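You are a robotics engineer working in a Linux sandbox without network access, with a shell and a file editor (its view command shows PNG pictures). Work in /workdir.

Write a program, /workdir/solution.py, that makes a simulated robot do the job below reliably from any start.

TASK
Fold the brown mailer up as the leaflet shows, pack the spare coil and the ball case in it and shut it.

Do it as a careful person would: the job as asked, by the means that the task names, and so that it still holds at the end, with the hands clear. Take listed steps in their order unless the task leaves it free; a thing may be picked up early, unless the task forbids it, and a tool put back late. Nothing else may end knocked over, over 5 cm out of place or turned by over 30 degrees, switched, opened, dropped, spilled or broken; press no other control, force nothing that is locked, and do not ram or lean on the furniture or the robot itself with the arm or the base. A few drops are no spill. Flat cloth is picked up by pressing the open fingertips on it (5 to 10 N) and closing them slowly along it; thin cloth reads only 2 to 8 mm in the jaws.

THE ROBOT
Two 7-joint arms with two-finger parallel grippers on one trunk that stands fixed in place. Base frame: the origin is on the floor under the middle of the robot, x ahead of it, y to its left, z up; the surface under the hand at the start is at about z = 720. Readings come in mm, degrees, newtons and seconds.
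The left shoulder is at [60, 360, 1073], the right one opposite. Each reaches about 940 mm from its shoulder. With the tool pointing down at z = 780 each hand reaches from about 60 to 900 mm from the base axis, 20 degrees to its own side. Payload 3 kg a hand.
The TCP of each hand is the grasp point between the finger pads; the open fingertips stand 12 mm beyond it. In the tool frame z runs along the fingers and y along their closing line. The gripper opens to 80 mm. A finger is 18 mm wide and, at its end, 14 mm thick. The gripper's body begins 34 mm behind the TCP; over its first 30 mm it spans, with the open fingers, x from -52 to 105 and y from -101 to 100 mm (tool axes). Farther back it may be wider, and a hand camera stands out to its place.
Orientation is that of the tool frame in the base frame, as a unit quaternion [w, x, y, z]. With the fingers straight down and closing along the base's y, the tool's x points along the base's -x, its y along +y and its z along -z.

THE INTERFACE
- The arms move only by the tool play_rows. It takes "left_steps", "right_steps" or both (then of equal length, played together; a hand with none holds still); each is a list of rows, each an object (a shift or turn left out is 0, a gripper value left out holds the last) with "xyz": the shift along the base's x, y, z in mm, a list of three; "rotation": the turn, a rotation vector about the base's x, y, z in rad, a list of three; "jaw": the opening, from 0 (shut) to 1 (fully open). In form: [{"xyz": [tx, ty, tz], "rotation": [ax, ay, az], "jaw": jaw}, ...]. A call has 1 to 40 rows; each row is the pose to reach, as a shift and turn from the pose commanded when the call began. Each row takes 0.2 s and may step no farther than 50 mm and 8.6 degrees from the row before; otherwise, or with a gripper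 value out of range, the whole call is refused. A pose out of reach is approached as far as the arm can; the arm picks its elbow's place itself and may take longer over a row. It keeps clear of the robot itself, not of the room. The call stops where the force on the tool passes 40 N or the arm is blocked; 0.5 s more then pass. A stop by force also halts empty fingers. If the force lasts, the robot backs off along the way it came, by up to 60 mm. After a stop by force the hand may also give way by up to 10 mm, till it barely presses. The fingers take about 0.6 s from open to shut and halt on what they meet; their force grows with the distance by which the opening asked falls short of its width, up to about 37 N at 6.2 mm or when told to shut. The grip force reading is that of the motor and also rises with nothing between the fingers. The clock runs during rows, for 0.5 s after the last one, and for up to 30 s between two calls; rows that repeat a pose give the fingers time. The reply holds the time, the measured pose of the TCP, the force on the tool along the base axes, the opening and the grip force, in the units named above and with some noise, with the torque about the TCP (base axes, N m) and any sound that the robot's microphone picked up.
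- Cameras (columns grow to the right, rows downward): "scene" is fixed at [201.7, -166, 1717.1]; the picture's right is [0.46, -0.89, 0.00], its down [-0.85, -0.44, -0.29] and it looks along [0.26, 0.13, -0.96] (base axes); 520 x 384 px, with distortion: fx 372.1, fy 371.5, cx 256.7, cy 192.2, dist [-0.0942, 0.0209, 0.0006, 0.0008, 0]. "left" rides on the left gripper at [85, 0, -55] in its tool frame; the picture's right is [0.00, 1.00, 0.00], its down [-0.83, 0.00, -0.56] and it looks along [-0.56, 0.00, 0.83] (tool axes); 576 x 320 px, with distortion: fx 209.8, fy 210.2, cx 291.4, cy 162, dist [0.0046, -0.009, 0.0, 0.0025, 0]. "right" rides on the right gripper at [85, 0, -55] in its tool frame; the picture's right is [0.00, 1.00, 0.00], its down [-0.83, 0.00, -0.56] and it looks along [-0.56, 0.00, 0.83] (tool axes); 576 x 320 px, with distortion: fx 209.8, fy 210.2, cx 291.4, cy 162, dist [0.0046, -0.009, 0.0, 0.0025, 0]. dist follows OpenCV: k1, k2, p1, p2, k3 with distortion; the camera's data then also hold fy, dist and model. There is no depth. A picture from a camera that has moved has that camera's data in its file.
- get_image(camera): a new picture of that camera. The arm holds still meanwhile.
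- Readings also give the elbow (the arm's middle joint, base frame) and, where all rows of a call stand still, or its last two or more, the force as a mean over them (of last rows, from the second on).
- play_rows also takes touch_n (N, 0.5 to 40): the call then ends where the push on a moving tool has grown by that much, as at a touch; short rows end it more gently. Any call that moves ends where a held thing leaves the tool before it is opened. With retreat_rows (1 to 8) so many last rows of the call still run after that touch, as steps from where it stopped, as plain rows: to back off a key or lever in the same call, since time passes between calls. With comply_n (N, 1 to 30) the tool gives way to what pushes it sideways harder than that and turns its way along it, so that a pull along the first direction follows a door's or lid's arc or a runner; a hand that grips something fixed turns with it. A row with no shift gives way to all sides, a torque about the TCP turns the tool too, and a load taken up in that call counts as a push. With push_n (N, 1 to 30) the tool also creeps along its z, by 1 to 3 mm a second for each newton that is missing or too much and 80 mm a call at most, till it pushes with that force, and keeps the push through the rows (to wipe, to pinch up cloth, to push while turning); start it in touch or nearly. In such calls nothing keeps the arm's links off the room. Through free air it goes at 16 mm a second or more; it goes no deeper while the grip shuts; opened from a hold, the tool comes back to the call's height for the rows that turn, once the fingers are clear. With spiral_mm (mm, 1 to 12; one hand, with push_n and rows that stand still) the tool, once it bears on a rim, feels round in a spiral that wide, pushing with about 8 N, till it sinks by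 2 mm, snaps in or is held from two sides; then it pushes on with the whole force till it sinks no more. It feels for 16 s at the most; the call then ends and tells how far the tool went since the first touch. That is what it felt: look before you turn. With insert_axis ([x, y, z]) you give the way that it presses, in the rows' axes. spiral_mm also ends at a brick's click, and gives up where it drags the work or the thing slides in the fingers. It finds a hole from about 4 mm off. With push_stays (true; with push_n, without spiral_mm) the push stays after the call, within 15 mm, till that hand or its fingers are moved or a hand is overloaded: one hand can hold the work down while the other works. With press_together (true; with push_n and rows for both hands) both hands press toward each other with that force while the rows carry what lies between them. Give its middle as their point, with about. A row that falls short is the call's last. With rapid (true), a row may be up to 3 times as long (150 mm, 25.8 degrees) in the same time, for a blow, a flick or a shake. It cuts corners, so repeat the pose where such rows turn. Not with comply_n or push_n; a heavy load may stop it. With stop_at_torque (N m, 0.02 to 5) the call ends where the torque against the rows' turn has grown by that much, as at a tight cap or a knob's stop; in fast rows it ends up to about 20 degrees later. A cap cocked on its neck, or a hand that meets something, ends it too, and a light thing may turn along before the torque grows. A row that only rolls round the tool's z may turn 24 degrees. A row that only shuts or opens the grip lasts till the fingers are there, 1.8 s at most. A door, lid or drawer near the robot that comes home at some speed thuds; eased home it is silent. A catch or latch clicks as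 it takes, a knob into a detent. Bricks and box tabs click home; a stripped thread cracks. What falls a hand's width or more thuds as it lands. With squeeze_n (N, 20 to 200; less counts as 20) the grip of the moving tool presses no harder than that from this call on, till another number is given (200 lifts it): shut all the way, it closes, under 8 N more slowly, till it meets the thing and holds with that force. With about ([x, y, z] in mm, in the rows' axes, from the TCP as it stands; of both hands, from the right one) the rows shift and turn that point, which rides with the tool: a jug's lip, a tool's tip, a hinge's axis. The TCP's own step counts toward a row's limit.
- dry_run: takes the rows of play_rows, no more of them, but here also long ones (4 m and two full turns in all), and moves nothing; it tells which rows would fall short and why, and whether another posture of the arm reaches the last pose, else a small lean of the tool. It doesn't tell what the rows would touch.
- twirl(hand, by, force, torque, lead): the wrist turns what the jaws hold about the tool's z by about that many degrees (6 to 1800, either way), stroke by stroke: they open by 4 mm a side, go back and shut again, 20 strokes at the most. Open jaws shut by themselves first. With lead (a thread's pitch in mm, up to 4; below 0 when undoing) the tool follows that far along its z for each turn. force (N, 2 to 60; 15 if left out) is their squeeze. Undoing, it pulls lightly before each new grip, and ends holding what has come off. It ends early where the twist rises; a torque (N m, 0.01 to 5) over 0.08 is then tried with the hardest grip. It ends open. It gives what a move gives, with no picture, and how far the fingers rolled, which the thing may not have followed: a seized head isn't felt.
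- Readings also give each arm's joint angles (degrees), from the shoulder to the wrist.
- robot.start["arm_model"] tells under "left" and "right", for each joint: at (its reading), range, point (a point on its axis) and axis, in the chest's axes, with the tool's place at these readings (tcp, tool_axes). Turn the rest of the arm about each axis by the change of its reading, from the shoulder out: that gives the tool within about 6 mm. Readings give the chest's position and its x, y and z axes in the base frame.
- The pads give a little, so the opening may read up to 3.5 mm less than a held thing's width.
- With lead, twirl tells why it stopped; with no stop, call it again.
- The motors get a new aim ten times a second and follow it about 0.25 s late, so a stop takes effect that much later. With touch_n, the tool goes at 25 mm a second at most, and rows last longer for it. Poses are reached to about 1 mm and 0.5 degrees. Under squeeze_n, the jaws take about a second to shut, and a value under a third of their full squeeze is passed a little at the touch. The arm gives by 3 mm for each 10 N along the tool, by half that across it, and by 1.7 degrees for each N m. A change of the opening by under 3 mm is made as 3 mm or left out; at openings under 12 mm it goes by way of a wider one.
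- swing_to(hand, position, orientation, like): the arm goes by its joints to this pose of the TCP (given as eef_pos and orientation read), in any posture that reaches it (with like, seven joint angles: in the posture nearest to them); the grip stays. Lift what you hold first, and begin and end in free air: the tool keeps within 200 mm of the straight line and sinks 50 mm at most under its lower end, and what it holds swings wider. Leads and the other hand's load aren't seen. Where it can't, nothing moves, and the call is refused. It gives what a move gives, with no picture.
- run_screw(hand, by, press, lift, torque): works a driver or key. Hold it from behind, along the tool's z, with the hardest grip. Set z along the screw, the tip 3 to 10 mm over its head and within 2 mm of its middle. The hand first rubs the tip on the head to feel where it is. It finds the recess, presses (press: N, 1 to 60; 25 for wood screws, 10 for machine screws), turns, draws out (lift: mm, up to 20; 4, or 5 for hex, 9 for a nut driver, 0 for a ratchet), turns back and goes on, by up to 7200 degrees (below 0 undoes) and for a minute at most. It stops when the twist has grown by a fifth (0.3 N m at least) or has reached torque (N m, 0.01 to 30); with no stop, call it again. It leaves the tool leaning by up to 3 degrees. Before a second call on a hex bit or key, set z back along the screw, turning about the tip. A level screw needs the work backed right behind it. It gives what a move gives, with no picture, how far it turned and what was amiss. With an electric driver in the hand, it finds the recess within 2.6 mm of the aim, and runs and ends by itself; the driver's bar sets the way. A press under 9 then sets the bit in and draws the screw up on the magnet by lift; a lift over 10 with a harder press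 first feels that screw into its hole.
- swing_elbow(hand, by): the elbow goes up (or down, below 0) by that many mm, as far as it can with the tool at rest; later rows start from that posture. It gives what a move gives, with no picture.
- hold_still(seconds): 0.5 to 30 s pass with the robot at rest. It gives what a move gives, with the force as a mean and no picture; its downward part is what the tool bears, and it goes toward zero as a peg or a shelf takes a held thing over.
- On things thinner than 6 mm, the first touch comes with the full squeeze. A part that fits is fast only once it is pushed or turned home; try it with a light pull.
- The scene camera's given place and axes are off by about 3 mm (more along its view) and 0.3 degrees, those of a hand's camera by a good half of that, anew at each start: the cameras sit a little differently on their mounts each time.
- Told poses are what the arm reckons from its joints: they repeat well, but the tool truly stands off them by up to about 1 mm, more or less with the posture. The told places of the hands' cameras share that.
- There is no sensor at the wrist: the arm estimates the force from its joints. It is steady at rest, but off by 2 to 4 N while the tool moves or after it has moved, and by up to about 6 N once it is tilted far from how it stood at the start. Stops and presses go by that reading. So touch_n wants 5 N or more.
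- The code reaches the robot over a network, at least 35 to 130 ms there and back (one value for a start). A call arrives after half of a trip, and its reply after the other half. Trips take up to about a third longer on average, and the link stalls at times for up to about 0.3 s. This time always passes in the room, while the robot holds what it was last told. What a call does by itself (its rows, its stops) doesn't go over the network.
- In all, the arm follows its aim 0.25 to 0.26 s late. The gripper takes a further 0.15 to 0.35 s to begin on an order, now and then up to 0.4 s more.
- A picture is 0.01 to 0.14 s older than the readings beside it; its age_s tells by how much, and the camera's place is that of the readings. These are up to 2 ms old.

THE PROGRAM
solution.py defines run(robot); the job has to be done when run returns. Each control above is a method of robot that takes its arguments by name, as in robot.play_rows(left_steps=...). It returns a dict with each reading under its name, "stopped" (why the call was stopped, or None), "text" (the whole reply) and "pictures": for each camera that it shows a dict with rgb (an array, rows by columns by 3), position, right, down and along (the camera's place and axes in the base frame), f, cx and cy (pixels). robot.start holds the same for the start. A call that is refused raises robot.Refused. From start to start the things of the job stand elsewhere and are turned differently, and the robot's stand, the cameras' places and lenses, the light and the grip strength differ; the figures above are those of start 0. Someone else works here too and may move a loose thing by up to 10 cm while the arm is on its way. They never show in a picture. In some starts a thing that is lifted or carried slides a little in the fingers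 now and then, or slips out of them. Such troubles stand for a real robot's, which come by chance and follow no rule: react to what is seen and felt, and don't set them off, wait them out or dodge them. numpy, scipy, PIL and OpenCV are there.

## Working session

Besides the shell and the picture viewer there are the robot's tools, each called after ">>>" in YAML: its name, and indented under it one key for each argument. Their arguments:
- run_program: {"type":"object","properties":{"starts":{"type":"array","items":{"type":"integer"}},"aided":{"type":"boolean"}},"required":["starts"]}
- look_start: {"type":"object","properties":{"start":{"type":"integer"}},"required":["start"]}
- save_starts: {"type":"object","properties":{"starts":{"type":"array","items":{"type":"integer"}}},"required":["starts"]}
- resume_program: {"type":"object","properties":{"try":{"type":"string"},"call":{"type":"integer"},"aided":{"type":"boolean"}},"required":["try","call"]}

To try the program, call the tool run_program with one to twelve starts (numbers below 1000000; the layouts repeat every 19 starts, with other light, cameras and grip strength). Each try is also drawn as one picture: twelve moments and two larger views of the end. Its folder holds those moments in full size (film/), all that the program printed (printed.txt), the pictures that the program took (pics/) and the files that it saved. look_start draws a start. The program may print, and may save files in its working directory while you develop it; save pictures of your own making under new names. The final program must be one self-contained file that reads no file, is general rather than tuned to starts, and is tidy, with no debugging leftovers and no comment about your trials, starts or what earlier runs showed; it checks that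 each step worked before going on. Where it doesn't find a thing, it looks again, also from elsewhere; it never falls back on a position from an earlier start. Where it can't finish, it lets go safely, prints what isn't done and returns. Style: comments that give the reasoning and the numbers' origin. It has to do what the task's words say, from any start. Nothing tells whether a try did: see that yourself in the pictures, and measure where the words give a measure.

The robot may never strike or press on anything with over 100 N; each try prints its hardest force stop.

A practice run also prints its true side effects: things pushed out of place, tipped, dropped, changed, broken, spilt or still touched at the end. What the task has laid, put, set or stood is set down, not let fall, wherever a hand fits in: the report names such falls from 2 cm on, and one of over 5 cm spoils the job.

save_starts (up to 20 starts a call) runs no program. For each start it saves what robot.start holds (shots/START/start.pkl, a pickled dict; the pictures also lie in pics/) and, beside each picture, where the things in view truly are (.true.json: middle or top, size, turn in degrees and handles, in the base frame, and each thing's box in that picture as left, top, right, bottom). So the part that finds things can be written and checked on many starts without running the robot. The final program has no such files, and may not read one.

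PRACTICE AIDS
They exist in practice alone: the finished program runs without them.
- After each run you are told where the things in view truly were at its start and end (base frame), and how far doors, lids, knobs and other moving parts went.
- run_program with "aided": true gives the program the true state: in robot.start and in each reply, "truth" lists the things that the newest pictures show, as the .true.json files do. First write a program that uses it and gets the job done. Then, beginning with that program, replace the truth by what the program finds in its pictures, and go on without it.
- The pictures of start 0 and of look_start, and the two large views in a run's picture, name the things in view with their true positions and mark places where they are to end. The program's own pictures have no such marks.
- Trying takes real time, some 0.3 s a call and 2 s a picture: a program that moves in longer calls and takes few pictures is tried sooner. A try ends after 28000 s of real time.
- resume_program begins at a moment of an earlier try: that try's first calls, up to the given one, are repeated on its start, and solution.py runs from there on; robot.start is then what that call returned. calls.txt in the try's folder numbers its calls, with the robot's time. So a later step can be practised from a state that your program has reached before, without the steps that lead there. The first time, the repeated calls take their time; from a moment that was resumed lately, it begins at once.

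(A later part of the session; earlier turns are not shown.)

>>> run_program:
  starts: [100,101,102,103,104,105]

```text
start 100: the program ran to its end; ended at 940 s after 451 calls; force stops 0; side effects: none; picture: runs/089_start100/film.png
truly, at the start (base frame, mm): brown mailer middle [447.0, -53.0, 721.0], turned -8.0 degrees; spare coil middle [482.0, 386.0, 729.0], turned -85.0 degrees; brown mailer inside top [447.0, -49.0, 723.0], turned -8.0 degrees; ball case middle [458.0, -287.0, 729.0], turned 129.0 degrees; brown mailer right front ear middle [542.0, -149.0, 721.0], turned to -0.0 degrees (shut 90.0, open 0.0); brown mailer tuck flap middle [482.0, 187.0, 721.0], turned to -0.0 degrees (shut 90.0, open 0.0); brown mailer right lid wing middle [569.0, 96.0, 721.0], turned to 0.0 degrees (shut 90.0, open 0.0); leaflet middle [820.0, 39.0, 853.0], turned -89.0 degrees; brown mailer right inner wall middle [631.0, -80.0, 721.0], turned to 0.0 degrees (shut 90.0, open 0.0); brown mailer lid middle [471.0, 110.0, 721.0], turned to -0.0 degrees (shut 90.0, open 0.0); brown mailer right wall top middle [598.0, -75.0, 721.0], turned to 0.0 degrees (shut 90.0, open 0.0); brown mailer right outer wall middle [565.0, -70.0, 721.0], turned to -0.0 degrees (shut 90.0, open 0.0); brown mailer front wall middle [435.0, -135.0, 721.0], turned to 0.0 degrees (shut 90.0, open 0.0); filament spool middle [820.0, -415.0, 752.0], turned -90.0 degrees; brown mailer right back ear middle [566.0, 12.0, 721.0], turned to 0.0 degrees (shut 90.0, open 0.0); brown mailer back wall middle [459.0, 29.0, 721.0], turned to -0.0 degrees (shut 90.0, open 0.0)
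truly, at the end (base frame, mm): brown mailer right wall top middle [507.0, -57.0, 783.0], turned to 88.7 degrees (shut 90.0, open 0.0); brown mailer left wall top middle [507.0, 114.0, 783.0], turned to 88.6 degrees (shut 90.0, open 0.0); brown mailer right outer wall middle [507.0, -60.0, 752.0], turned to 89.5 degrees (shut 90.0, open 0.0); brown mailer left outer wall middle [506.0, 117.0, 752.0], turned to 89.5 degrees (shut 90.0, open 0.0); brown mailer right lid wing middle [508.0, -48.0, 758.0], turned to 92.4 degrees (shut 90.0, open 0.0); brown mailer left lid wing middle [508.0, 105.0, 758.0], turned to 91.7 degrees (shut 90.0, open 0.0); brown mailer right inner wall middle [507.0, -53.0, 753.0], turned to 90.6 degrees (shut 90.0, open 0.0); brown mailer left inner wall middle [507.0, 110.0, 753.0], turned to 90.8 degrees (shut 90.0, open 0.0); brown mailer lid middle [507.0, 28.0, 780.0], turned to 91.5 degrees (shut 90.0, open 0.0); brown mailer back wall middle [559.0, 28.0, 752.0], turned to 91.1 degrees (shut 90.0, open 0.0); brown mailer front wall middle [454.0, 28.0, 752.0], turned to 89.3 degrees (shut 90.0, open 0.0); leaflet middle [820.0, 39.0, 853.0], turned -89.0 degrees
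truly, parts that move: brown mailer right front ear turns from 90 (shut) to 0 (open) degrees: -0 at the start, -43.3 to 142.3 on the way, 89.4 at the end; brown mailer tuck flap turns from 90 (shut) to 0 (open) degrees: -0 at the start, -7.4 to 112.4 on the way, 88.1 at the end; brown mailer right lid wing turns from 90 (shut) to 0 (open) degrees: 0 at the start, 0 to 155.4 on the way, 92.4 at the end; brown mailer right inner wall turns from 90 (shut) to 0 (open) degrees: 0 at the start, 0 to 137.8 on the way, 90.6 at the end; brown mailer lid turns from 90 (shut) to 0 (open) degrees: -0 at the start, -3.4 to 91.5 on the way, 91.5 at the end; brown mailer right wall top turns from 90 (shut) to 0 (open) degrees: 0 at the start, -0.3 to 90.2 on the way, 88.7 at the end; brown mailer right outer wall turns from 90 (shut) to 0 (open) degrees: -0 at the start, -0.2 to 90.6 on the way, 89.5 at the end; brown mailer front wall turns from 90 (shut) to 0 (open) degrees: 0 at the start, -0.1 to 150.6 on the way, 89.3 at the end
The mailer is folded, packed and shut.

start 101: the program ran to its end; ended at 943 s after 451 calls; force stops 1, the hardest at 40 N; side effects: none; picture: runs/089_start101/film.png
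truly, at the start (base frame, mm): brown mailer middle [710.0, 143.0, 721.0], turned 104.0 degrees; spare coil middle [676.0, 418.0, 729.0], turned -150.0 degrees; brown mailer inside top [706.0, 142.0, 723.0], turned 104.0 degrees; ball case middle [708.0, -247.0, 729.0], turned -167.0 degrees; brown mailer right back ear middle [605.0, 229.0, 721.0], turned to 0.0 degrees (shut 90.0, open 0.0); brown mailer right lid wing middle [526.0, 200.0, 721.0], turned to 0.0 degrees (shut 90.0, open 0.0); brown mailer right inner wall middle [665.0, 324.0, 721.0], turned to 0.0 degrees (shut 90.0, open 0.0); brown mailer right wall top middle [673.0, 292.0, 721.0], turned to 0.0 degrees (shut 90.0, open 0.0); brown mailer right outer wall middle [681.0, 259.0, 721.0], turned to -0.0 degrees (shut 90.0, open 0.0); brown mailer tuck flap middle [475.0, 85.0, 721.0], turned to -0.0 degrees (shut 90.0, open 0.0); brown mailer left lid wing middle [574.0, 7.0, 721.0], turned to 0.0 degrees (shut 90.0, open 0.0); brown mailer back wall middle [629.0, 123.0, 721.0], turned to -0.0 degrees (shut 90.0, open 0.0); brown mailer lid middle [550.0, 104.0, 721.0], turned to -0.0 degrees (shut 90.0, open 0.0); brown mailer right front ear middle [763.0, 267.0, 721.0], turned to -0.0 degrees (shut 90.0, open 0.0); brown mailer left back ear middle [656.0, 19.0, 721.0], turned to 0.0 degrees (shut 90.0, open 0.0); brown mailer front wall middle [790.0, 163.0, 721.0], turned to 0.0 degrees (shut 90.0, open 0.0)
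truly, at the end (base frame, mm): brown mailer right wall top middle [536.0, -54.0, 783.0], turned to 89.3 degrees (shut 90.0, open 0.0); brown mailer left wall top middle [542.0, 116.0, 783.0], turned to 88.2 degrees (shut 90.0, open 0.0); brown mailer right outer wall middle [536.0, -58.0, 752.0], turned to 89.5 degrees (shut 90.0, open 0.0); brown mailer left outer wall middle [542.0, 119.0, 752.0], turned to 89.5 degrees (shut 90.0, open 0.0); brown mailer right lid wing middle [537.0, -45.0, 758.0], turned to 92.0 degrees (shut 90.0, open 0.0); brown mailer left lid wing middle [543.0, 107.0, 758.0], turned to 91.7 degrees (shut 90.0, open 0.0); brown mailer right inner wall middle [536.0, -51.0, 753.0], turned to 90.0 degrees (shut 90.0, open 0.0); brown mailer left inner wall middle [542.0, 112.0, 753.0], turned to 91.1 degrees (shut 90.0, open 0.0); brown mailer lid middle [540.0, 31.0, 780.0], turned to 91.5 degrees (shut 90.0, open 0.0); brown mailer front wall middle [486.0, 33.0, 752.0], turned to 89.3 degrees (shut 90.0, open 0.0); brown mailer back wall middle [591.0, 29.0, 752.0], turned to 91.1 degrees (shut 90.0, open 0.0)
truly, parts that move: brown mailer right back ear turns from 90 (shut) to 0 (open) degrees: 0 at the start, 0 to 145.9 on the way, 89.5 at the end; brown mailer right lid wing turns from 90 (shut) to 0 (open) degrees: 0 at the start, 0 to 154.7 on the way, 92 at the end; brown mailer right inner wall turns from 90 (shut) to 0 (open) degrees: 0 at the start, 0 to 137 on the way, 90 at the end; brown mailer right wall top turns from 90 (shut) to 0 (open) degrees: 0 at the start, -0.9 to 90.8 on the way, 89.3 at the end; brown mailer right outer wall turns from 90 (shut) to 0 (open) degrees: -0 at the start, -2.8 to 90.5 on the way, 89.5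 at the end; brown mailer tuck flap turns from 90 (shut) to 0 (open) degrees: -0 at the start, -7.1 to 115 on the way, 88.1 at the end; brown mailer left lid wing turns from 90 (shut) to 0 (open) degrees: 0 at the start, 0 to 154.3 on the way, 91.7 at the end; brown mailer back wall turns from 90 (shut) to 0 (open) degrees: -0 at the start, -0 to 91.3 on the way, 91.1 at the end
Trouble: the case is not between the fingers.
The mailer is folded, packed and shut.

start 102: the program ran to its end; ended at 918 s after 458 calls; force stops 0; side effects: none; picture: runs/089_start102/film.png
truly, at the start (base frame, mm): brown mailer middle [521.0, 25.0, 721.0], turned -95.0 degrees; spare coil middle [614.0, 223.0, 729.0], turned -171.0 degrees; brown mailer inside top [525.0, 25.0, 723.0], turned -95.0 degrees; ball case middle [662.0, -241.0, 729.0], turned -132.0 degrees; brown mailer right inner wall middle [504.0, -160.0, 721.0], turned to 0.0 degrees (shut 90.0, open 0.0); brown mailer right wall top middle [507.0, -127.0, 721.0], turned to 0.0 degrees (shut 90.0, open 0.0); brown mailer right back ear middle [592.0, -90.0, 721.0], turned to 0.0 degrees (shut 90.0, open 0.0); brown mailer right outer wall middle [510.0, -93.0, 721.0], turned to -0.0 degrees (shut 90.0, open 0.0); brown mailer left inner wall middle [538.0, 210.0, 721.0], turned to 0.0 degrees (shut 90.0, open 0.0); brown mailer left back ear middle [612.0, 125.0, 721.0], turned to 0.0 degrees (shut 90.0, open 0.0); brown mailer right lid wing middle [676.0, -89.0, 721.0], turned to 0.0 degrees (shut 90.0, open 0.0); brown mailer left wall top middle [535.0, 177.0, 721.0], turned to 0.0 degrees (shut 90.0, open 0.0); brown mailer left lid wing middle [694.0, 109.0, 721.0], turned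 to 0.0 degrees (shut 90.0, open 0.0); brown mailer left outer wall middle [532.0, 144.0, 721.0], turned to -0.0 degrees (shut 90.0, open 0.0); brown mailer right front ear middle [430.0, -75.0, 721.0], turned to -0.0 degrees (shut 90.0, open 0.0); brown mailer left front ear middle [450.0, 140.0, 721.0], turned to -0.0 degrees (shut 90.0, open 0.0)
truly, at the end (base frame, mm): brown mailer right wall top middle [514.0, -58.0, 783.0], turned to 89.0 degrees (shut 90.0, open 0.0); brown mailer left wall top middle [521.0, 112.0, 783.0], turned to 88.1 degrees (shut 90.0, open 0.0); brown mailer right outer wall middle [513.0, -62.0, 752.0], turned to 89.5 degrees (shut 90.0, open 0.0); brown mailer right lid wing middle [515.0, -49.0, 758.0], turned to 93.0 degrees (shut 90.0, open 0.0); brown mailer left outer wall middle [521.0, 115.0, 752.0], turned to 89.5 degrees (shut 90.0, open 0.0); brown mailer left lid wing middle [522.0, 103.0, 758.0], turned to 91.1 degrees (shut 90.0, open 0.0); brown mailer right inner wall middle [514.0, -54.0, 753.0], turned to 90.3 degrees (shut 90.0, open 0.0); brown mailer left inner wall middle [521.0, 108.0, 753.0], turned to 91.2 degrees (shut 90.0, open 0.0); brown mailer lid middle [518.0, 27.0, 780.0], turned to 91.5 degrees (shut 90.0, open 0.0); brown mailer back wall middle [569.0, 25.0, 752.0], turned to 91.1 degrees (shut 90.0, open 0.0); brown mailer front wall middle [464.0, 29.0, 752.0], turned to 89.3 degrees (shut 90.0, open 0.0)
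truly, parts that move: brown mailer right inner wall turns from 90 (shut) to 0 (open) degrees: 0 at the start, 0 to 139.1 on the way, 90.3 at the end; brown mailer right wall top turns from 90 (shut) to 0 (open) degrees: 0 at the start, -0.7 to 90.5 on the way, 89 at the end; brown mailer right back ear turns from 90 (shut) to 0 (open) degrees: 0 at the start, 0 to 144.7 on the way, 89.5 at the end; brown mailer right outer wall turns from 90 (shut) to 0 (open) degrees: -0 at the start, -0.2 to 90.5 on the way, 89.5 at the end; brown mailer left inner wall turns from 90 (shut) to 0 (open) degrees: 0 at the start, 0 to 132.2 on the way, 91.2 at the end; brown mailer left back ear turns from 90 (shut) to 0 (open) degrees: 0 at the start, 0 to 145.4 on the way, 89.5 at the end; brown mailer right lid wing turns from 90 (shut) to 0 (open) degrees: 0 at the start, 0 to 156.5 on the way, 93 at the end; brown mailer left wall top turns from 90 (shut) to 0 (open) degrees: 0 at the start, -0.6 to 89.9 on the way, 88.1 at the end
Trouble: stopped in row 6 (left hand): the held thing left the tool; the commanded pose is now the measured one.
The mailer is folded, packed and shut.

start 103: the program ran to its end; ended at 985 s after 470 calls; force stops 1, the hardest at 40 N; side effects: none; picture: runs/089_start103/film.png
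truly, at the start (base frame, mm): brown mailer middle [508.0, 38.0, 721.0], turned -168.0 degrees; spare coil middle [549.0, 325.0, 729.0], turned 80.0 degrees; brown mailer inside top [509.0, 34.0, 723.0], turned -168.0 degrees; ball case middle [539.0, -274.0, 729.0], turned -93.0 degrees; brown mailer tuck flap middle [559.0, -199.0, 721.0], turned to -0.0 degrees (shut 90.0, open 0.0); brown mailer lid middle [543.0, -123.0, 721.0], turned to -0.0 degrees (shut 90.0, open 0.0); brown mailer left lid wing middle [640.0, -102.0, 721.0], turned to 0.0 degrees (shut 90.0, open 0.0); brown mailer right lid wing middle [446.0, -144.0, 721.0], turned to 0.0 degrees (shut 90.0, open 0.0); brown mailer back wall middle [525.0, -44.0, 721.0], turned to -0.0 degrees (shut 90.0, open 0.0); brown mailer left back ear middle [631.0, -19.0, 721.0], turned to 0.0 degrees (shut 90.0, open 0.0); brown mailer right back ear middle [420.0, -65.0, 721.0], turned to 0.0 degrees (shut 90.0, open 0.0); brown mailer left front ear middle [596.0, 141.0, 721.0], turned to -0.0 degrees (shut 90.0, open 0.0); brown mailer front wall middle [490.0, 119.0, 721.0], turned to 0.0 degrees (shut 90.0, open 0.0); brown mailer left outer wall middle [624.0, 63.0, 721.0], turned to -0.0 degrees (shut 90.0, open 0.0); brown mailer left wall top middle [657.0, 70.0, 721.0], turned to 0.0 degrees (shut 90.0, open 0.0); brown mailer left inner wall middle [690.0, 78.0, 721.0], turned to 0.0 degrees (shut 90.0, open 0.0)
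truly, at the end (base frame, mm): brown mailer right wall top middle [499.0, -54.0, 783.0], turned to 88.8 degrees (shut 90.0, open 0.0); brown mailer left wall top middle [498.0, 117.0, 783.0], turned to 88.8 degrees (shut 90.0, open 0.0); brown mailer right outer wall middle [499.0, -57.0, 752.0], turned to 89.5 degrees (shut 90.0, open 0.0); brown mailer right lid wing middle [500.0, -45.0, 758.0], turned to 92.2 degrees (shut 90.0, open 0.0); brown mailer left outer wall middle [498.0, 120.0, 752.0], turned to 89.5 degrees (shut 90.0, open 0.0); brown mailer left lid wing middle [500.0, 108.0, 758.0], turned to 91.7 degrees (shut 90.0, open 0.0); brown mailer right inner wall middle [499.0, -50.0, 753.0], turned to 90.6 degrees (shut 90.0, open 0.0); brown mailer left inner wall middle [498.0, 113.0, 753.0], turned to 90.6 degrees (shut 90.0, open 0.0); brown mailer lid middle [499.0, 31.0, 780.0], turned to 91.5 degrees (shut 90.0, open 0.0); brown mailer back wall middle [551.0, 32.0, 752.0], turned to 90.8 degrees (shut 90.0, open 0.0); brown mailer front wall middle [446.0, 31.0, 752.0], turned to 89.5 degrees (shut 90.0, open 0.0)
truly, parts that move: brown mailer tuck flap turns from 90 (shut) to 0 (open) degrees: -0 at the start, -8.5 to 115.5 on the way, 88.1 at the end; brown mailer lid turns from 90 (shut) to 0 (open) degrees: -0 at the start, -0 to 91.5 on the way, 91.5 at the end; brown mailer left lid wing turns from 90 (shut) to 0 (open) degrees: 0 at the start, 0 to 154.9 on the way, 91.7 at the end; brown mailer right lid wing turns from 90 (shut) to 0 (open) degrees: 0 at the start, 0 to 154.7 on the way, 92.2 at the end; brown mailer back wall turns from 90 (shut) to 0 (open) degrees: -0 at the start, -0 to 91.3 on the way, 90.8 at the end; brown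 mailer left back ear turns from 90 (shut) to 0 (open) degrees: 0 at the start, 0 to 145.9 on the way, 89.5 at the end; brown mailer right back ear turns from 90 (shut) to 0 (open) degrees: 0 at the start, 0 to 144.9 on the way, 89.5 at the end; brown mailer left front ear turns from 90 (shut) to 0 (open) degrees: -0 at the start, -32.7 to 141.8 on the way, 89.5 at the end
The mailer is folded, packed and shut.

start 104: the program ran to its end; ended at 890 s after 418 calls; force stops 2, the hardest at 40 N; side effects: none; picture: runs/089_start104/film.png
truly, at the start (base frame, mm): brown mailer middle [504.0, 99.0, 721.0], turned -169.0 degrees; spare coil middle [509.0, 328.0, 729.0], turned -86.0 degrees; brown mailer inside top [505.0, 95.0, 723.0], turned -169.0 degrees; ball case middle [554.0, -368.0, 729.0], turned -57.0 degrees; brown mailer tuck flap middle [551.0, -138.0, 721.0], turned to -0.0 degrees (shut 90.0, open 0.0); brown mailer lid middle [536.0, -62.0, 721.0], turned to -0.0 degrees (shut 90.0, open 0.0); brown mailer right lid wing middle [438.0, -81.0, 721.0], turned to 0.0 degrees (shut 90.0, open 0.0); brown mailer back wall middle [520.0, 18.0, 721.0], turned to -0.0 degrees (shut 90.0, open 0.0); brown mailer right back ear middle [414.0, -1.0, 721.0], turned to 0.0 degrees (shut 90.0, open 0.0); brown mailer left lid wing middle [633.0, -43.0, 721.0], turned to 0.0 degrees (shut 90.0, open 0.0); brown mailer left front ear middle [595.0, 200.0, 721.0], turned to -0.0 degrees (shut 90.0, open 0.0); brown mailer front wall middle [488.0, 180.0, 721.0], turned to 0.0 degrees (shut 90.0, open 0.0); brown mailer left back ear middle [626.0, 40.0, 721.0], turned to 0.0 degrees (shut 90.0, open 0.0); brown mailer left outer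 wall middle [621.0, 122.0, 721.0], turned to -0.0 degrees (shut 90.0, open 0.0); brown mailer left wall top middle [654.0, 129.0, 721.0], turned to 0.0 degrees (shut 90.0, open 0.0); brown mailer left inner wall middle [687.0, 135.0, 721.0], turned to 0.0 degrees (shut 90.0, open 0.0)
truly, at the end (base frame, mm): brown mailer right wall top middle [496.0, -54.0, 783.0], turned to 88.8 degrees (shut 90.0, open 0.0); brown mailer left wall top middle [501.0, 117.0, 783.0], turned to 87.9 degrees (shut 90.0, open 0.0); brown mailer right outer wall middle [496.0, -57.0, 752.0], turned to 89.5 degrees (shut 90.0, open 0.0); brown mailer right lid wing middle [498.0, -44.0, 758.0], turned to 93.5 degrees (shut 90.0, open 0.0); brown mailer left outer wall middle [501.0, 120.0, 752.0], turned to 89.5 degrees (shut 90.0, open 0.0); brown mailer left lid wing middle [502.0, 108.0, 758.0], turned to 90.5 degrees (shut 90.0, open 0.0); brown mailer right inner wall middle [497.0, -50.0, 753.0], turned to 90.5 degrees (shut 90.0, open 0.0); brown mailer left inner wall middle [500.0, 113.0, 753.0], turned to 91.4 degrees (shut 90.0, open 0.0); brown mailer lid middle [499.0, 31.0, 780.0], turned to 91.5 degrees (shut 90.0, open 0.0); brown mailer back wall middle [550.0, 30.0, 752.0], turned to 91.1 degrees (shut 90.0, open 0.0); brown mailer front wall middle [446.0, 33.0, 752.0], turned to 89.3 degrees (shut 90.0, open 0.0)
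truly, parts that move: brown mailer tuck flap turns from 90 (shut) to 0 (open) degrees: -0 at the start, -7.4 to 115.4 on the way, 88.1 at the end; brown mailer lid turns from 90 (shut) to 0 (open) degrees: -0 at the start, -3.7 to 91.5 on the way, 91.5 at the end; brown mailer right lid wing turns from 90 (shut) to 0 (open) degrees: 0 at the start, 0 to 157 on the way, 93.5 at the end; brown mailer back wall turns from 90 (shut) to 0 (open) degrees: -0 at the start, -0 to 91.3 on the way, 91.1 at the end; brown mailer right back ear turns from 90 (shut) to 0 (open) degrees: 0 at the start, 0 to 145.6 on the way, 89.5 at the end; brown mailer left lid wing turns from 90 (shut) to 0 (open) degrees: 0 at the start, 0 to 152.5 on the way, 90.5 at the end; brown mailer left front ear turns from 90 (shut) to 0 (open) degrees: -0 at the start, -25.3 to 143 on the way, 89.4 at the end; brown mailer front wall turns from 90 (shut) to 0 (open) degrees: 0 at the start, 0 to 145.5 on the way, 89.3 at the end
The mailer is folded, packed and shut.

start 105: the program ran to its end; ended at 936 s after 441 calls; force stops 2, the hardest at 40 N; side effects: none; picture: runs/089_start105/film.png
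truly, at the start (base frame, mm): brown mailer middle [530.0, 34.0, 721.0], turned 170.0 degrees; spare coil middle [583.0, 333.0, 729.0], turned -48.0 degrees; brown mailer inside top [529.0, 30.0, 723.0], turned 170.0 degrees; ball case middle [619.0, -318.0, 729.0], turned 13.0 degrees; brown mailer left lid wing middle [600.0, -145.0, 721.0], turned to 0.0 degrees (shut 90.0, open 0.0); brown mailer tuck flap middle [488.0, -204.0, 721.0], turned to -0.0 degrees (shut 90.0, open 0.0); brown mailer lid middle [502.0, -128.0, 721.0], turned to -0.0 degrees (shut 90.0, open 0.0); brown mailer front wall middle [544.0, 116.0, 721.0], turned to 0.0 degrees (shut 90.0, open 0.0); brown mailer left back ear middle [622.0, -65.0, 721.0], turned to 0.0 degrees (shut 90.0, open 0.0); brown mailer right front ear middle [438.0, 133.0, 721.0], turned to -0.0 degrees (shut 90.0, open 0.0); brown mailer back wall middle [516.0, -48.0, 721.0], turned to -0.0 degrees (shut 90.0, open 0.0); brown mailer left front ear middle [650.0, 96.0, 721.0], turned to -0.0 degrees (shut 90.0, open 0.0); brown mailer right lid wing middle [404.0, -111.0, 721.0], turned to 0.0 degrees (shut 90.0, open 0.0); brown mailer left outer wall middle [647.0, 14.0, 721.0], turned to -0.0 degrees (shut 90.0, open 0.0); brown mailer left wall top middle [681.0, 8.0, 721.0], turned to 0.0 degrees (shut 90.0, open 0.0); brown mailer left inner wall middle [713.0, 2.0, 721.0], turned to 0.0 degrees (shut 90.0, open 0.0)
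truly, at the end (base frame, mm): brown mailer right wall top middle [504.0, -53.0, 783.0], turned to 88.2 degrees (shut 90.0, open 0.0); brown mailer left wall top middle [513.0, 117.0, 783.0], turned to 88.2 degrees (shut 90.0, open 0.0); brown mailer right outer wall middle [504.0, -57.0, 752.0], turned to 89.5 degrees (shut 90.0, open 0.0); brown mailer right lid wing middle [506.0, -44.0, 758.0], turned to 92.1 degrees (shut 90.0, open 0.0); brown mailer left outer wall middle [513.0, 120.0, 752.0], turned to 89.5 degrees (shut 90.0, open 0.0); brown mailer left lid wing middle [514.0, 108.0, 758.0], turned to 90.7 degrees (shut 90.0, open 0.0); brown mailer right inner wall middle [504.0, -49.0, 753.0], turned to 91.1 degrees (shut 90.0, open 0.0); brown mailer left inner wall middle [513.0, 113.0, 753.0], turned to 91.1 degrees (shut 90.0, open 0.0); brown mailer lid middle [509.0, 32.0, 780.0], turned to 91.5 degrees (shut 90.0, open 0.0); brown mailer back wall middle [560.0, 29.0, 752.0], turned to 91.1 degrees (shut 90.0, open 0.0); brown mailer front wall middle [456.0, 35.0, 752.0], turned to 89.3 degrees (shut 90.0, open 0.0); brown mailer tuck flap middle [459.0, 34.0, 751.0], turned to 88.1 degrees (shut 90.0, open 0.0)
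truly, parts that move: brown mailer left lid wing turns from 90 (shut) to 0 (open) degrees: 0 at the start, 0 to 153.1 on the way, 90.7 at the end; brown mailer tuck flap turns from 90 (shut) to 0 (open) degrees: -0 at the start, -7.4 to 118 on the way, 88.1 at the end; brown mailer lid turns from 90 (shut) to 0 (open) degrees: -0 at the start, -4.3 to 91.5 on the way, 91.5 at the end; brown mailer front wall turns from 90 (shut) to 0 (open) degrees: 0 at the start, 0 to 148 on the way, 89.3 at the end; brown mailer left back ear turns from 90 (shut) to 0 (open) degrees: 0 at the start, 0 to 145.5 on the way, 89.5 at the end; brown mailer right front ear turns from 90 (shut) to 0 (open) degrees: -0 at the start, -32.3 to 141.9 on the way, 89.4 at the end; brown mailer back wall turns from 90 (shut) to 0 (open) degrees: -0 at the start, -0 to 91.2 on the way, 91.1 at the end; brown mailer left front ear turns from 90 (shut) to 0 (open) degrees: -0 at the start, -32.3 to 143 on the way, 89.4 at the end
Trouble: stopped in row 3 (left hand): the force on the tool passed its limit at 40 N (the readings are from after the stop); the commanded pose is now the measured one.
The mailer is folded, packed and shut.
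```

```bash
cd /workdir; ls runs | tail -20; ls runs/089_start100 runs/089_start100/pics | head -80; md5sum solution.py; wc -l solution.py
```

```text
081_start28
081_start29
082_start30
082_start31
082_start33
082_start34
082_start35
082_start37
083_start34
084_start34
085_start35
086_start31
087_start31
088_start31
089_start100
089_start101
089_start102
089_start103
089_start104
089_start105
runs/089_start100:
calls.txt
film
film.png
pics
printed.txt
solution.py

runs/089_start100/pics:
000_left.json
000_left.png
000_right.json
000_right.png
000_scene.json
000_scene.png
002_left.json
002_left.png
003_right.json
003_right.png
006_left.json
006_left.png
007_right.json
007_right.png
009_right.json
009_right.png
024_left.json
024_left.png
025_right.json
025_right.png
040_left.json
040_left.png
041_right.json
041_right.png
042_left.json
042_left.png
043_right.json
043_right.png
066_left.json
066_left.png
067_right.json
067_right.png
089_left.json
089_left.png
090_right.json
090_right.png
124_left.json
124_left.png
125_right.json
125_right.png
151_left.json
151_left.png
152_right.json
152_right.png
178_left.json
178_left.png
179_right.json
179_right.png
197_left.json
197_left.png
198_right.json
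198_right.png
216_left.json
216_left.png
217_right.json
217_right.png
239_left.json
239_left.png
251_left.json
251_left.png
314_left.json
314_left.png
324_left.json
324_left.png
325_right.json
325_right.png
330_right.json
330_right.png
375_right.json
375_right.png
384_left.json
02a79b0120c95b94bfacbcf0a8101512  solution.py
1450 solution.py
```

```bash
cd /workdir; sed -n 1,480p solution.py
```

```text
"""Fold the brown mailer up, pack the ball case and the spare coil in it, and shut it.

The hand cameras find the blank, and the hands slide it to a place between the arms. From then on one hand works a
crease while the other holds the mailer. After each step a model of the mailer is fitted to new pictures, which tells
where it lies and whether the crease has taken; if not, the step is repeated.

Card springs back: a crease that is held for ten seconds keeps about 0.6 of its angle. So a panel that has to stand
by itself is bent to about 150 degrees, while there is still room for that.

Units are mm, degrees, newtons and seconds, and heights count from the table. The mailer's own frame has its origin
in the middle of the base, x toward the right hand's side and y toward the lid. A crease's angle is 0 when flat.
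"""
import re
from collections import namedtuple
from contextlib import suppress
from itertools import takewhile

import cv2
import numpy as np
from scipy.spatial.transform import Rotation

# The robot, from its description.
TABLE = 720.0
SHOULDER = {"left": np.array([60.0, 360.0]), "right": np.array([60.0, -360.0])}
TIP = 12.0  # the fingertips stand this far beyond the TCP
HALF_FINGER = 9.0  # half a finger's width
FINGER = 14.0  # a finger's thickness

SIDE = {"left": -1, "right": 1}  # the sign of x on that hand's side of the mailer
SIDE_HAND = {-1: "left", 1: "right"}
OTHER = {"left": "right", "right": "left"}

# The blank, as measured flat from crease to crease. A hinge is a crease's distance from the blank's middle line.
CARD = 2.8
HALF_BASE_X, HALF_BASE_Y = 88.3, 52.4
WALL, LID, TUCK = 61.0, 102.0, 55.0
WALL_TOP, INNER_WALL, HALF_INNER_WALL, TAB = 6.6, 57.0, 48.5, 3.5
EAR_HINGE, EAR = 85.0, 48.5
WING_HINGE = 77.0
EAR_OUTLINE = ((0, 2.6), (EAR, 2.6), (EAR, 41), (27, 58.4), (0, 58.4))
WING_OUTLINE = ((0, 3), (15, 6), (23, 10), (38, 25), (48, 42), (53, 60), (53, 77), (0, 97))
TUCK_OUTLINE = ((73, 0), (73, 39), (68, 50), (57, TUCK))

# The coil is a disc, and the case is a block of the same height.
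COIL, CASE_LENGTH, CASE_WIDTH, ITEM_HEIGHT = 50.0, 56.0, 40.0, 18.0


class Trouble(Exception):
    """A step did not go as planned."""


def vec(*values):
    return np.array(values, float)


def heading(degrees):
    return vec(np.cos(np.radians(degrees)), np.sin(np.radians(degrees)))


def turned(v, degrees):
    c, s = heading(degrees)
    v = np.asarray(v, float)
    return np.stack([c * v[..., 0] - s * v[..., 1], s * v[..., 0] + c * v[..., 1]], -1)


def wrap(degrees, middle=0.0):
    """The same angle, within half a turn of the middle."""
    return (degrees - middle + 180) % 360 - 180 + middle


def corner_drop(lean):
    """How far the low corner of a leaning fingertip lies below the tip's middle."""
    return HALF_FINGER * np.sin(np.radians(lean))


class Pose:
    """A pose of a hand, in terms that suit work on a table.

    xy and z place the TCP. camera is the bearing of the side that the camera is on; the fingers close across it.
    lean points the way that the wrist leans from upright, and its length is the angle. jaw is an opening to set on
    the way there.
    """

    def __init__(self, xy, z, camera, lean=(0, 0), jaw=None):
        self.xy, self.z, self.camera = np.array(xy, float), float(z), float(camera)
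        self.lean, self.jaw = np.array(lean, float), jaw

    @classmethod
    def of(cls, xy, z, rotation):
        up = -rotation.apply([0, 0, 1])
        angle = np.degrees(np.arccos(np.clip(up[2], -1, 1)))
        lean = up[:2] * angle / max(np.hypot(*up[:2]), 1e-9)
        side = (cls(xy, z, 0, lean).rotation().inv() * rotation).apply([1, 0, 0])
        return cls(xy, z, -np.degrees(np.arctan2(side[1], side[0])), lean)

    def but(self, **changes):
        return Pose(**{**vars(self), **changes})

    def position(self):
        return vec(*self.xy, TABLE + self.z)

    def rotation(self):
        tilt = Rotation.from_rotvec(vec(-self.lean[1], self.lean[0], 0), degrees=True)
        return tilt * Rotation.from_euler("xz", [180, self.camera], degrees=True)

    def backed(self, distance):
        """The pose drawn back along the fingers."""
        back = -distance * self.rotation().apply([0, 0, 1])
        return self.but(xy=self.xy + back[:2], z=self.z + back[2])

    def on_tip(self):
        """The pose that puts the fingertips, not the TCP, at this place."""
        return self.backed(TIP)

    def toward(self, other, part):
        ends = zip((self.xy, self.z, self.camera, self.lean), (other.xy, other.z, other.camera, other.lean))
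        return Pose(*(a + (b - a) * part for a, b in ends), other.jaw)


class Frame:
    """A place and a turn on the table. point and pose lead out of the frame, local and local_pose into it."""

    def __init__(self, xy=(0, 0), yaw=0.0):
        self.xy, self.yaw = np.array(xy, float), float(yaw)

    @classmethod
    def of(cls, state):
        return cls((state["x"], state["y"]), state["yaw"])

    def state(self):
        return {"x": self.xy[0], "y": self.xy[1], "yaw": wrap(self.yaw)}

    def point(self, xy):
        return self.xy + turned(xy, self.yaw)

    def local(self, xy):
        return turned(np.asarray(xy) - self.xy, -self.yaw)

    def pose(self, pose):
        return pose.but(xy=self.point(pose.xy), camera=pose.camera + self.yaw, lean=turned(pose.lean, self.yaw))

    def local_pose(self, pose):
        return pose.but(xy=self.local(pose.xy), camera=pose.camera - self.yaw, lean=turned(pose.lean, -self.yaw))


ROOM = Frame()


class Arms:
    """Leads the hands through lists of poses, and keeps the latest readings and what each hand was last told."""
    MOST_ROWS = 40  # in one call of play_rows

    def __init__(self, robot):
        self.robot, self.reading = robot, robot.start
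        self.aim = {hand: self.measured(hand) for hand in SIDE}
        self.jaw = dict.fromkeys(SIDE)
        self.clicks = 0

    def record(self, reading):
        self.reading = reading
        self.clicks += reading["text"].count("click")

    def measured(self, hand, frame=ROOM):
        x, y, z = self.reading[hand + "_eef_pos"]
        rotation = Rotation.from_quat(np.roll(self.reading[hand + "_orientation"], -1))
        return frame.local_pose(self.in_range(hand, Pose.of((x, y), z - TABLE, rotation)))

    def width(self, hand):
        return self.reading[hand + "_gripper_width"]

    def at(self, hand, frame=ROOM):
        return frame.local_pose(self.aim[hand])

    def lag(self, hand, frame=ROOM):
        """How far the hand is held back from its aim, which is a finer gauge than the force reading."""
        return self.measured(hand, frame).position() - self.at(hand, frame).position()

    def give(self, hand):
        """Millimetres of lag for each newton. The joints are the springs, so it grows with the reach: 0.4 at 500."""
        return np.linalg.norm(self.aim[hand].xy - SHOULDER[hand]) / 1250

    @staticmethod
    def mid_wrist(hand, xy):
        """The camera's bearing with the last joint in the middle of its range, which is 164 degrees either way."""
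        dx, dy = xy - SHOULDER[hand]
        return np.degrees(np.arctan2(dy, dx)) - SIDE[hand] * 135

    def in_range(self, hand, pose):
        """The pose with its bearing so written that turning toward it never passes the last joint's stop."""
        return pose.but(camera=wrap(pose.camera, self.mid_wrist(hand, pose.xy)))

    def rows(self, paths, frame, step, turn):
        """The paths cut into rows of at most step mm and turn degrees, with the hands keeping pace."""
        rows = {hand: [] for hand in paths}
        now = {hand: self.aim[hand] for hand in paths}
        for i in range(max(map(len, paths.values()))):
            goal = {hand: self.in_range(hand, frame.pose(path[min(i, len(path) - 1)])) for hand, path in paths.items()}
            count = 1
            for hand in paths:
                a, b = now[hand], goal[hand]
                angle = np.hypot(b.camera - a.camera, np.linalg.norm(b.lean - a.lean))
                count = max(count, np.linalg.norm(b.position() - a.position()) / step, angle / turn)
            count = int(np.ceil(count - 1e-6))
            for hand in paths:
                rows[hand] += [now[hand].toward(goal[hand], k / count) for k in range(1, count + 1)]
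            now = goal
        return rows

    def row(self, hand, pose):
        start = self.aim[hand]
        row = {"xyz": (pose.position() - start.position()).tolist(),
               "rotation": (pose.rotation() * start.rotation().inv()).as_rotvec().tolist()}
        # An order to shut that is given again makes shut fingers open for a moment, so only changes are sent.
        if pose.jaw not in (None, self.jaw[hand]):
            row["jaw"], self.jaw[hand] = pose.jaw / 80, pose.jaw
        return row

    def move(self, paths, frame=ROOM, step=40.0, turn=8.0, knocks=3, yielding=False, **options):
        """Lead each hand through its list of poses. step and turn set the speed: they are made in 0.2 s.

        A fingertip that chatters on something hard can trip the robot's 40 N stop, so the move goes on after up to
        knocks such stops. yielding is for card that is meant to slide between the fingers, which the robot reports
        as a held thing lost.
        """
        passing = "passed its limit|left the tool" if yielding else "passed its limit"
        rows = self.rows(paths, frame, step, turn)
        while any(rows.values()):
            batch = {hand: rows[hand][:self.MOST_ROWS] for hand in rows}
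            steps = {hand + "_steps": [self.row(hand, pose) for pose in batch[hand]] for hand in batch}
            self.record(self.robot.play_rows(**steps, **options))
            stop = self.reading["stopped"]
            if not stop and "out of reach" not in self.reading["text"]:
                for hand in batch:
                    self.aim[hand], rows[hand] = batch[hand][-1].but(jaw=None), rows[hand][self.MOST_ROWS:]
                continue
            # After a stop the robot takes the measured poses of both hands as its aims, which ends any press.
            resting = {hand: [self.aim[hand]] for hand in SIDE if hand not in rows}
            self.aim = {hand: self.measured(hand) for hand in SIDE}
            row = re.search(r"row (\d+).*(%s)" % passing, stop or "")
            if not row or not knocks:
                raise Trouble(stop or "a hand could not reach its place")
            knocks -= 1
            if resting:
                self.move(resting, step=2, knocks=knocks)
            done = max(int(row.group(1)) - 2, 0)  # the arm is a good row behind its aim
            self.jaw.update(dict.fromkeys(rows))
            rows = self.rows({hand: rows[hand][done:] for hand in rows}, ROOM, step, turn)

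    def travel(self, goals, frame=ROOM, height=110.0):
        """Up, across and down again. 110 carries the fingertips well over the mailer's walls."""
        paths = {}
        for hand, goal in goals.items():
            now = self.at(hand, frame)
            paths[hand] = [now.but(z=max(now.z, height)), goal.but(z=max(goal.z, height)), goal]
        self.move(paths, frame)

    def swing(self, hand, pose):
        """Go to a pose by the joints, ending with the elbow up. Rows alone let it drift aside and into the wall."""
        pose = self.in_range(hand, pose.but(jaw=None))
        dx, dy = pose.xy - SHOULDER[hand]
        # The joint angles of an upright arm with its fingers down. Each 7 mm below 330 pitch it by a degree.
        pitch = (330 - pose.z) / 7
        roll = -45 - SIDE[hand] * (pose.camera - self.mid_wrist(hand, pose.xy))
        upright = vec(SIDE[hand] * np.degrees(np.arctan2(dy, dx)), pitch - 10, 0, 137, 0, 57 - pitch, roll)
        self.record(self.robot.swing_to(hand=hand, position=pose.position().tolist(), like=upright.tolist(),
                                        orientation=np.roll(pose.rotation().as_quat(), 1).tolist()))
        self.aim[hand] = self.measured(hand) if self.reading["stopped"] else pose

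    def grip(self, hand, jaw, **options):
        """Set the opening, and return what it came to."""
        self.move({hand: [self.aim[hand].but(jaw=jaw)]}, **options)
        return self.width(hand)

    def pinch(self, hand, force=200):
        """Shut the fingers on a sheet of card, which reads 2 to 3 mm. A force of 200 means all that they have."""
        if self.grip(hand, 0, squeeze_n=force) < 1:
            raise Trouble("there is no card between the fingers")

    def wait(self, seconds):
        self.record(self.robot.hold_still(seconds=seconds))

    def snapshot(self, hand):
        """What a View is made from: a picture from the hand's camera, where its fingers were, and the hand."""
        picture = self.robot.get_image(camera=hand)["pictures"][hand]
        return picture, finger_shape(self.measured(hand), self.width(hand)), hand


# Shapes. A shape is a list of convex solids, each given by its corners in the room. A state is a dict of x, y and yaw,
# and for the mailer also of the angle of each crease, under the name of the panel that hangs on it.

def list_panels():
    """name: (parent, a point of its crease, direction from the crease outward, outline), all in the flat blank."""
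    def band(x, near, far):
        return [(-x, near), (x, near), (x, far), (-x, far)]

    def side_band(y, width):
        return np.fliplr(band(y, 0, width))

    lid, tuck = HALF_BASE_Y + WALL, HALF_BASE_Y + WALL + LID
    top, inner = HALF_BASE_X + WALL, HALF_BASE_X + WALL + WALL_TOP
    panels = {
        "base": (None, (0, 0), (0, 1), band(HALF_BASE_X, -HALF_BASE_Y, HALF_BASE_Y)),
        "front wall": ("base", (0, -HALF_BASE_Y), (0, -1), band(EAR_HINGE, -HALF_BASE_Y, -lid)),
        "back wall": ("base", (0, HALF_BASE_Y), (0, 1), band(EAR_HINGE, HALF_BASE_Y, lid)),
        "lid": ("back wall", (0, lid), (0, 1), band(WING_HINGE, lid, tuck)),
        "tuck flap": ("lid", (0, tuck), (0, 1), [(s * x, tuck + y) for s in (-1, 1) for x, y in TUCK_OUTLINE]),
    }
    for hand, side in SIDE.items():
        for name, parent, x, y, outline in (
                ("front ear", "front wall", EAR_HINGE, -HALF_BASE_Y, vec(1, -1) * EAR_OUTLINE),
                ("back ear", "back wall", EAR_HINGE, HALF_BASE_Y, EAR_OUTLINE),
                ("wing", "lid", WING_HINGE, lid, WING_OUTLINE),
                ("outer wall", "base", HALF_BASE_X, 0, side_band(HALF_BASE_Y, WALL)),
                ("wall top", hand + " outer wall", top, 0, side_band(HALF_BASE_Y, WALL_TOP)),
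                ("inner wall", hand + " wall top", inner, 0, side_band(HALF_INNER_WALL, INNER_WALL + TAB))):
            panels[hand + " " + name] = (parent, (side * x, y), (side, 0), vec(side, 1) * (vec(x, y) + outline))
    return panels


PANELS = list_panels()
CREASES = list(PANELS)[1:]


def prism(outline, low, high):
    return np.array([(x, y, z) for z in (low, high) for x, y in outline])


def rectangle(length, width):
    return [(x * length / 2, y * width / 2) for x, y in ((-1, -1), (1, -1), (1, 1), (-1, 1))]


def set_on_table(solids, state):
    frame = Frame.of(state)
    return [np.column_stack([frame.point(solid[:, :2]), TABLE + solid[:, 2]]) for solid in solids]


def mailer_shape(state):
    """Every panel, turned about its own crease and carried along by its parent."""
    motions, solids = {None: np.eye(4)}, []
    for name, (parent, (x, y), (dx, dy), outline) in PANELS.items():
        fold, pivot = np.eye(4), vec(x, y, CARD / 2)
        fold[:3, :3] = cv2.Rodrigues(np.radians(state.get(name, 0)) * vec(dy, -dx, 0))[0]
        fold[:3, 3] = pivot - fold[:3, :3] @ pivot
        motion = motions[name] = motions[parent] @ fold
        solids.append(prism(outline, 0, CARD) @ motion[:3, :3].T + motion[:3, 3])
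    return set_on_table(solids, state)


def coil_shape(state):
    return set_on_table([prism([COIL / 2 * heading(a) for a in range(0, 360, 20)], 0, ITEM_HEIGHT)], state)


def case_shape(state):
    return set_on_table([prism(rectangle(CASE_LENGTH, CASE_WIDTH), 0, ITEM_HEIGHT)], state)


def finger_shape(pose, opening):
    """The two fingers of a hand, 2 mm too large all round. They slant outward toward the gripper's body."""
    profile = ((-2, 14), (17, 14), (-2, -10), (32, -28), (15, -36))
    corners = np.array([(x, opening / 2 + y, z) for x in (-11, 11) for y, z in profile])
    return [pose.position() + pose.rotation().apply(corners * (1, side, 1)) for side in (-1, 1)]


# Pictures.

class View:
    """One picture, with maps that say how much each pixel looks like the table, card, coil or case.

    The maps "card" and "thing" run from -1 on the table to 1 on the thing, so that an edge is where they cross 0.
    Where nothing can be told they are 0.
    """

    def __init__(self, picture, fingers, hand, table_edge=None):
        self.camera, self.hand = picture, hand
        rgb = cv2.GaussianBlur(picture["rgb"].astype(np.float32), (0, 0), 0.7) + 1
        # Colours are taken as log ratios to green, less those of the green table in the same picture,
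        # which cancels shadows and the camera's cast.
        hue = np.log(rgb[..., [0, 2]] / rgb[..., [1]])
        green = (hue[..., 0] < -0.12) & (hue[..., 1] < -0.03) & (rgb[..., 1] > 40)
        if green.sum() < 500:
            green = np.ones_like(green)
        red, blue = np.moveaxis(hue - np.median(hue[green], 0), -1, 0)
        light = rgb[..., 1] / np.median(rgb[..., 1][green])
        # On that scale card is (0.36, -0.135), grey is (0.21, 0.13) and the case's orange has a red above 0.7.
        # The coil is a grey darker than the table, and the case's label a lighter one.
        self.maps = {
            "table": np.clip(2 - np.hypot(red, blue) / 0.07, 0, 1),
            "card": np.clip(5.26 * red - 0.8 * blue - 1, -1, 1) * (red < 0.7),
            "coil": np.clip((0.8 - light) / 0.15, 0, 1) * np.clip(blue / 0.04, 0, 1) * (red < 0.4),
            "case": np.clip(np.maximum((red - 0.5) / 0.2, (light - 1.1) / 0.15 * (blue > 0)), 0, 1),
            "thing": np.clip(np.hypot(red, blue) / 0.13 - 1, -1, 1),
        }
        for values in self.maps.values():
            values[self.mask(fingers)] = 0
        if table_edge:
            # The floor is as brown as the card, so whatever shows beyond the table's front edge counts for nothing.
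            floor = np.array([(table_edge - x, y, TABLE) for x in (0, 60, 400) for y in range(-1000, 1001, 50)])
            self.maps["card"][self.mask([floor[self.depth(floor) > 50]])] = 0

    def depth(self, points):
        return (points - self.camera["position"]) @ self.camera["along"]

    def pixels(self, points):
        """Where points of the room show, by OpenCV's lens model."""
        camera = self.camera
        depth = np.maximum(self.depth(points), 1)
        x, y = ((points - camera["position"]) @ camera[axis] / depth for axis in ("right", "down"))
        k1, k2, p1, p2, k3 = camera["dist"]
        # The model does not hold far outside the picture, so its terms are bounded there.
        r2, bx, by = np.minimum(x * x + y * y, 3), np.clip(x, -2, 2), np.clip(y, -2, 2)
        gain = 1 + r2 * (k1 + r2 * (k2 + r2 * k3))
        u = camera["cx"] + camera["f"] * (x * gain + 2 * p1 * bx * by + p2 * (r2 + 2 * bx ** 2))
        v = camera["cy"] + camera["fy"] * (y * gain + 2 * p2 * bx * by + p1 * (r2 + 2 * by ** 2))
        # cx and cy count from the picture's corner, which lies half a pixel before the first pixel's middle.
        return np.clip(np.stack([u, v], -1) - 0.5, -9000, 9000)

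    def sample(self, name, pixels):
        if not pixels.size:
            return pixels[..., 0]
        return cv2.remap(self.maps[name], pixels.astype(np.float32), None, cv2.INTER_LINEAR)

    def mask(self, solids):
        return filled(self.maps["card"].shape, [self.pixels(solid) for solid in solids if len(solid)]) > 0

    def rim(self, solids):
        """Points 4 pixels apart round the solids' joint outline, as blends of their corners, with outward normals."""
        corners = self.pixels(np.vstack(solids))
        ends = np.cumsum([0] + [len(solid) for solid in solids])
        hulls = [a + cv2.convexHull(np.float32(corners[a:b]), returnPoints=False)[:, 0] for a, b in zip(ends, ends[1:])]
        first, second = np.concatenate(hulls), np.concatenate([np.roll(hull, -1) for hull in hulls])
        sides = corners[second] - corners[first]
        lengths = np.linalg.norm(sides, axis=1) + 1e-9
        normals = turned(sides / lengths[:, None], -90)
        counts = np.int32(np.minimum(lengths / 4, 60).round())
        side = np.repeat(np.arange(len(sides)), counts)
        part = ((np.arange(len(side)) - (np.cumsum(counts) - counts)[side] + 0.5) / counts[side])[:, None]
        unit = np.eye(len(corners))
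        blend = unit[first[side]] * (1 - part) + unit[second[side]] * part
        # A point is on the joint outline if the pixels just outside it lie in none of the hulls.
        free, starts = np.ones(len(side), bool), np.cumsum([0] + [len(hull) for hull in hulls])[:-1]
        for gap in (0.5, 3):
            outside = (blend @ corners + gap * normals[side]) @ normals.T - (corners[first] * normals).sum(1)
            free &= (np.maximum.reduceat(outside, starts, 1) > 0).all(1)
        return blend[free], normals[side][free]

    def edge_offsets(self, name, spots, normals, reach):
        """How many pixels out along each normal the thing gives way to the table; nan where that is not seen."""
        offsets = np.arange(-reach - 3, reach + 3.1, 0.5)
        line = self.sample(name, spots[:, None] + offsets[:, None] * normals[:, None])
        # An edge is a crossing of 0 with the thing plain to see 3 pixels before it, and the table 3 pixels behind.
        window = np.lib.stride_tricks.sliding_window_view(line, 13, 1)
        crossing = (window[..., 6] > 0) & (window[..., 7] <= 0)
        crossing &= (window[..., :4].mean(-1) > 0.6) & (window[..., -3:].mean(-1) < -0.6)
        exact = offsets[6:-6] + 0.5 * window[..., 6] / np.maximum(window[..., 6] - window[..., 7], 1e-6)
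        nearest = np.where(crossing, np.abs(exact), np.inf).argmin(1)
        return np.where(crossing.any(1), exact[np.arange(len(spots)), nearest], np.nan)


def filled(size, point_sets):
    """A mask with the hull of each set of (column, row) points filled, to a sixteenth of a pixel."""
    mask = np.zeros(size, np.uint8)
    for points in point_sets:
        cv2.fillConvexPoly(mask, cv2.convexHull(np.int32(points * 16)), 1, shift=4)
    return mask


def search(views, state, guesses, stride):
    """Of the guessed creases and of nearby places, those with which the mailer's outline covers the most card.

    It looks up to 30 mm and 12 degrees away for each unit of stride.
    """
    def cover(trial):
        solids = mailer_shape(trial)
        return sum(view.maps["card"][view.mask(solids)].sum() for view in views)

    for size in (2 * stride, stride):
        state = max(({**state, **guess} for guess in guesses), key=cover, default=state)
        for key, step in (("x", 5), ("y", 5), ("yaw", 2)):
            state = max(({**state, key: state[key] + k * step * size} for k in (0, -1, 1, -2, 2)), key=cover)
    return max(({**state, **guess} for guess in guesses), key=cover, default=state)
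```

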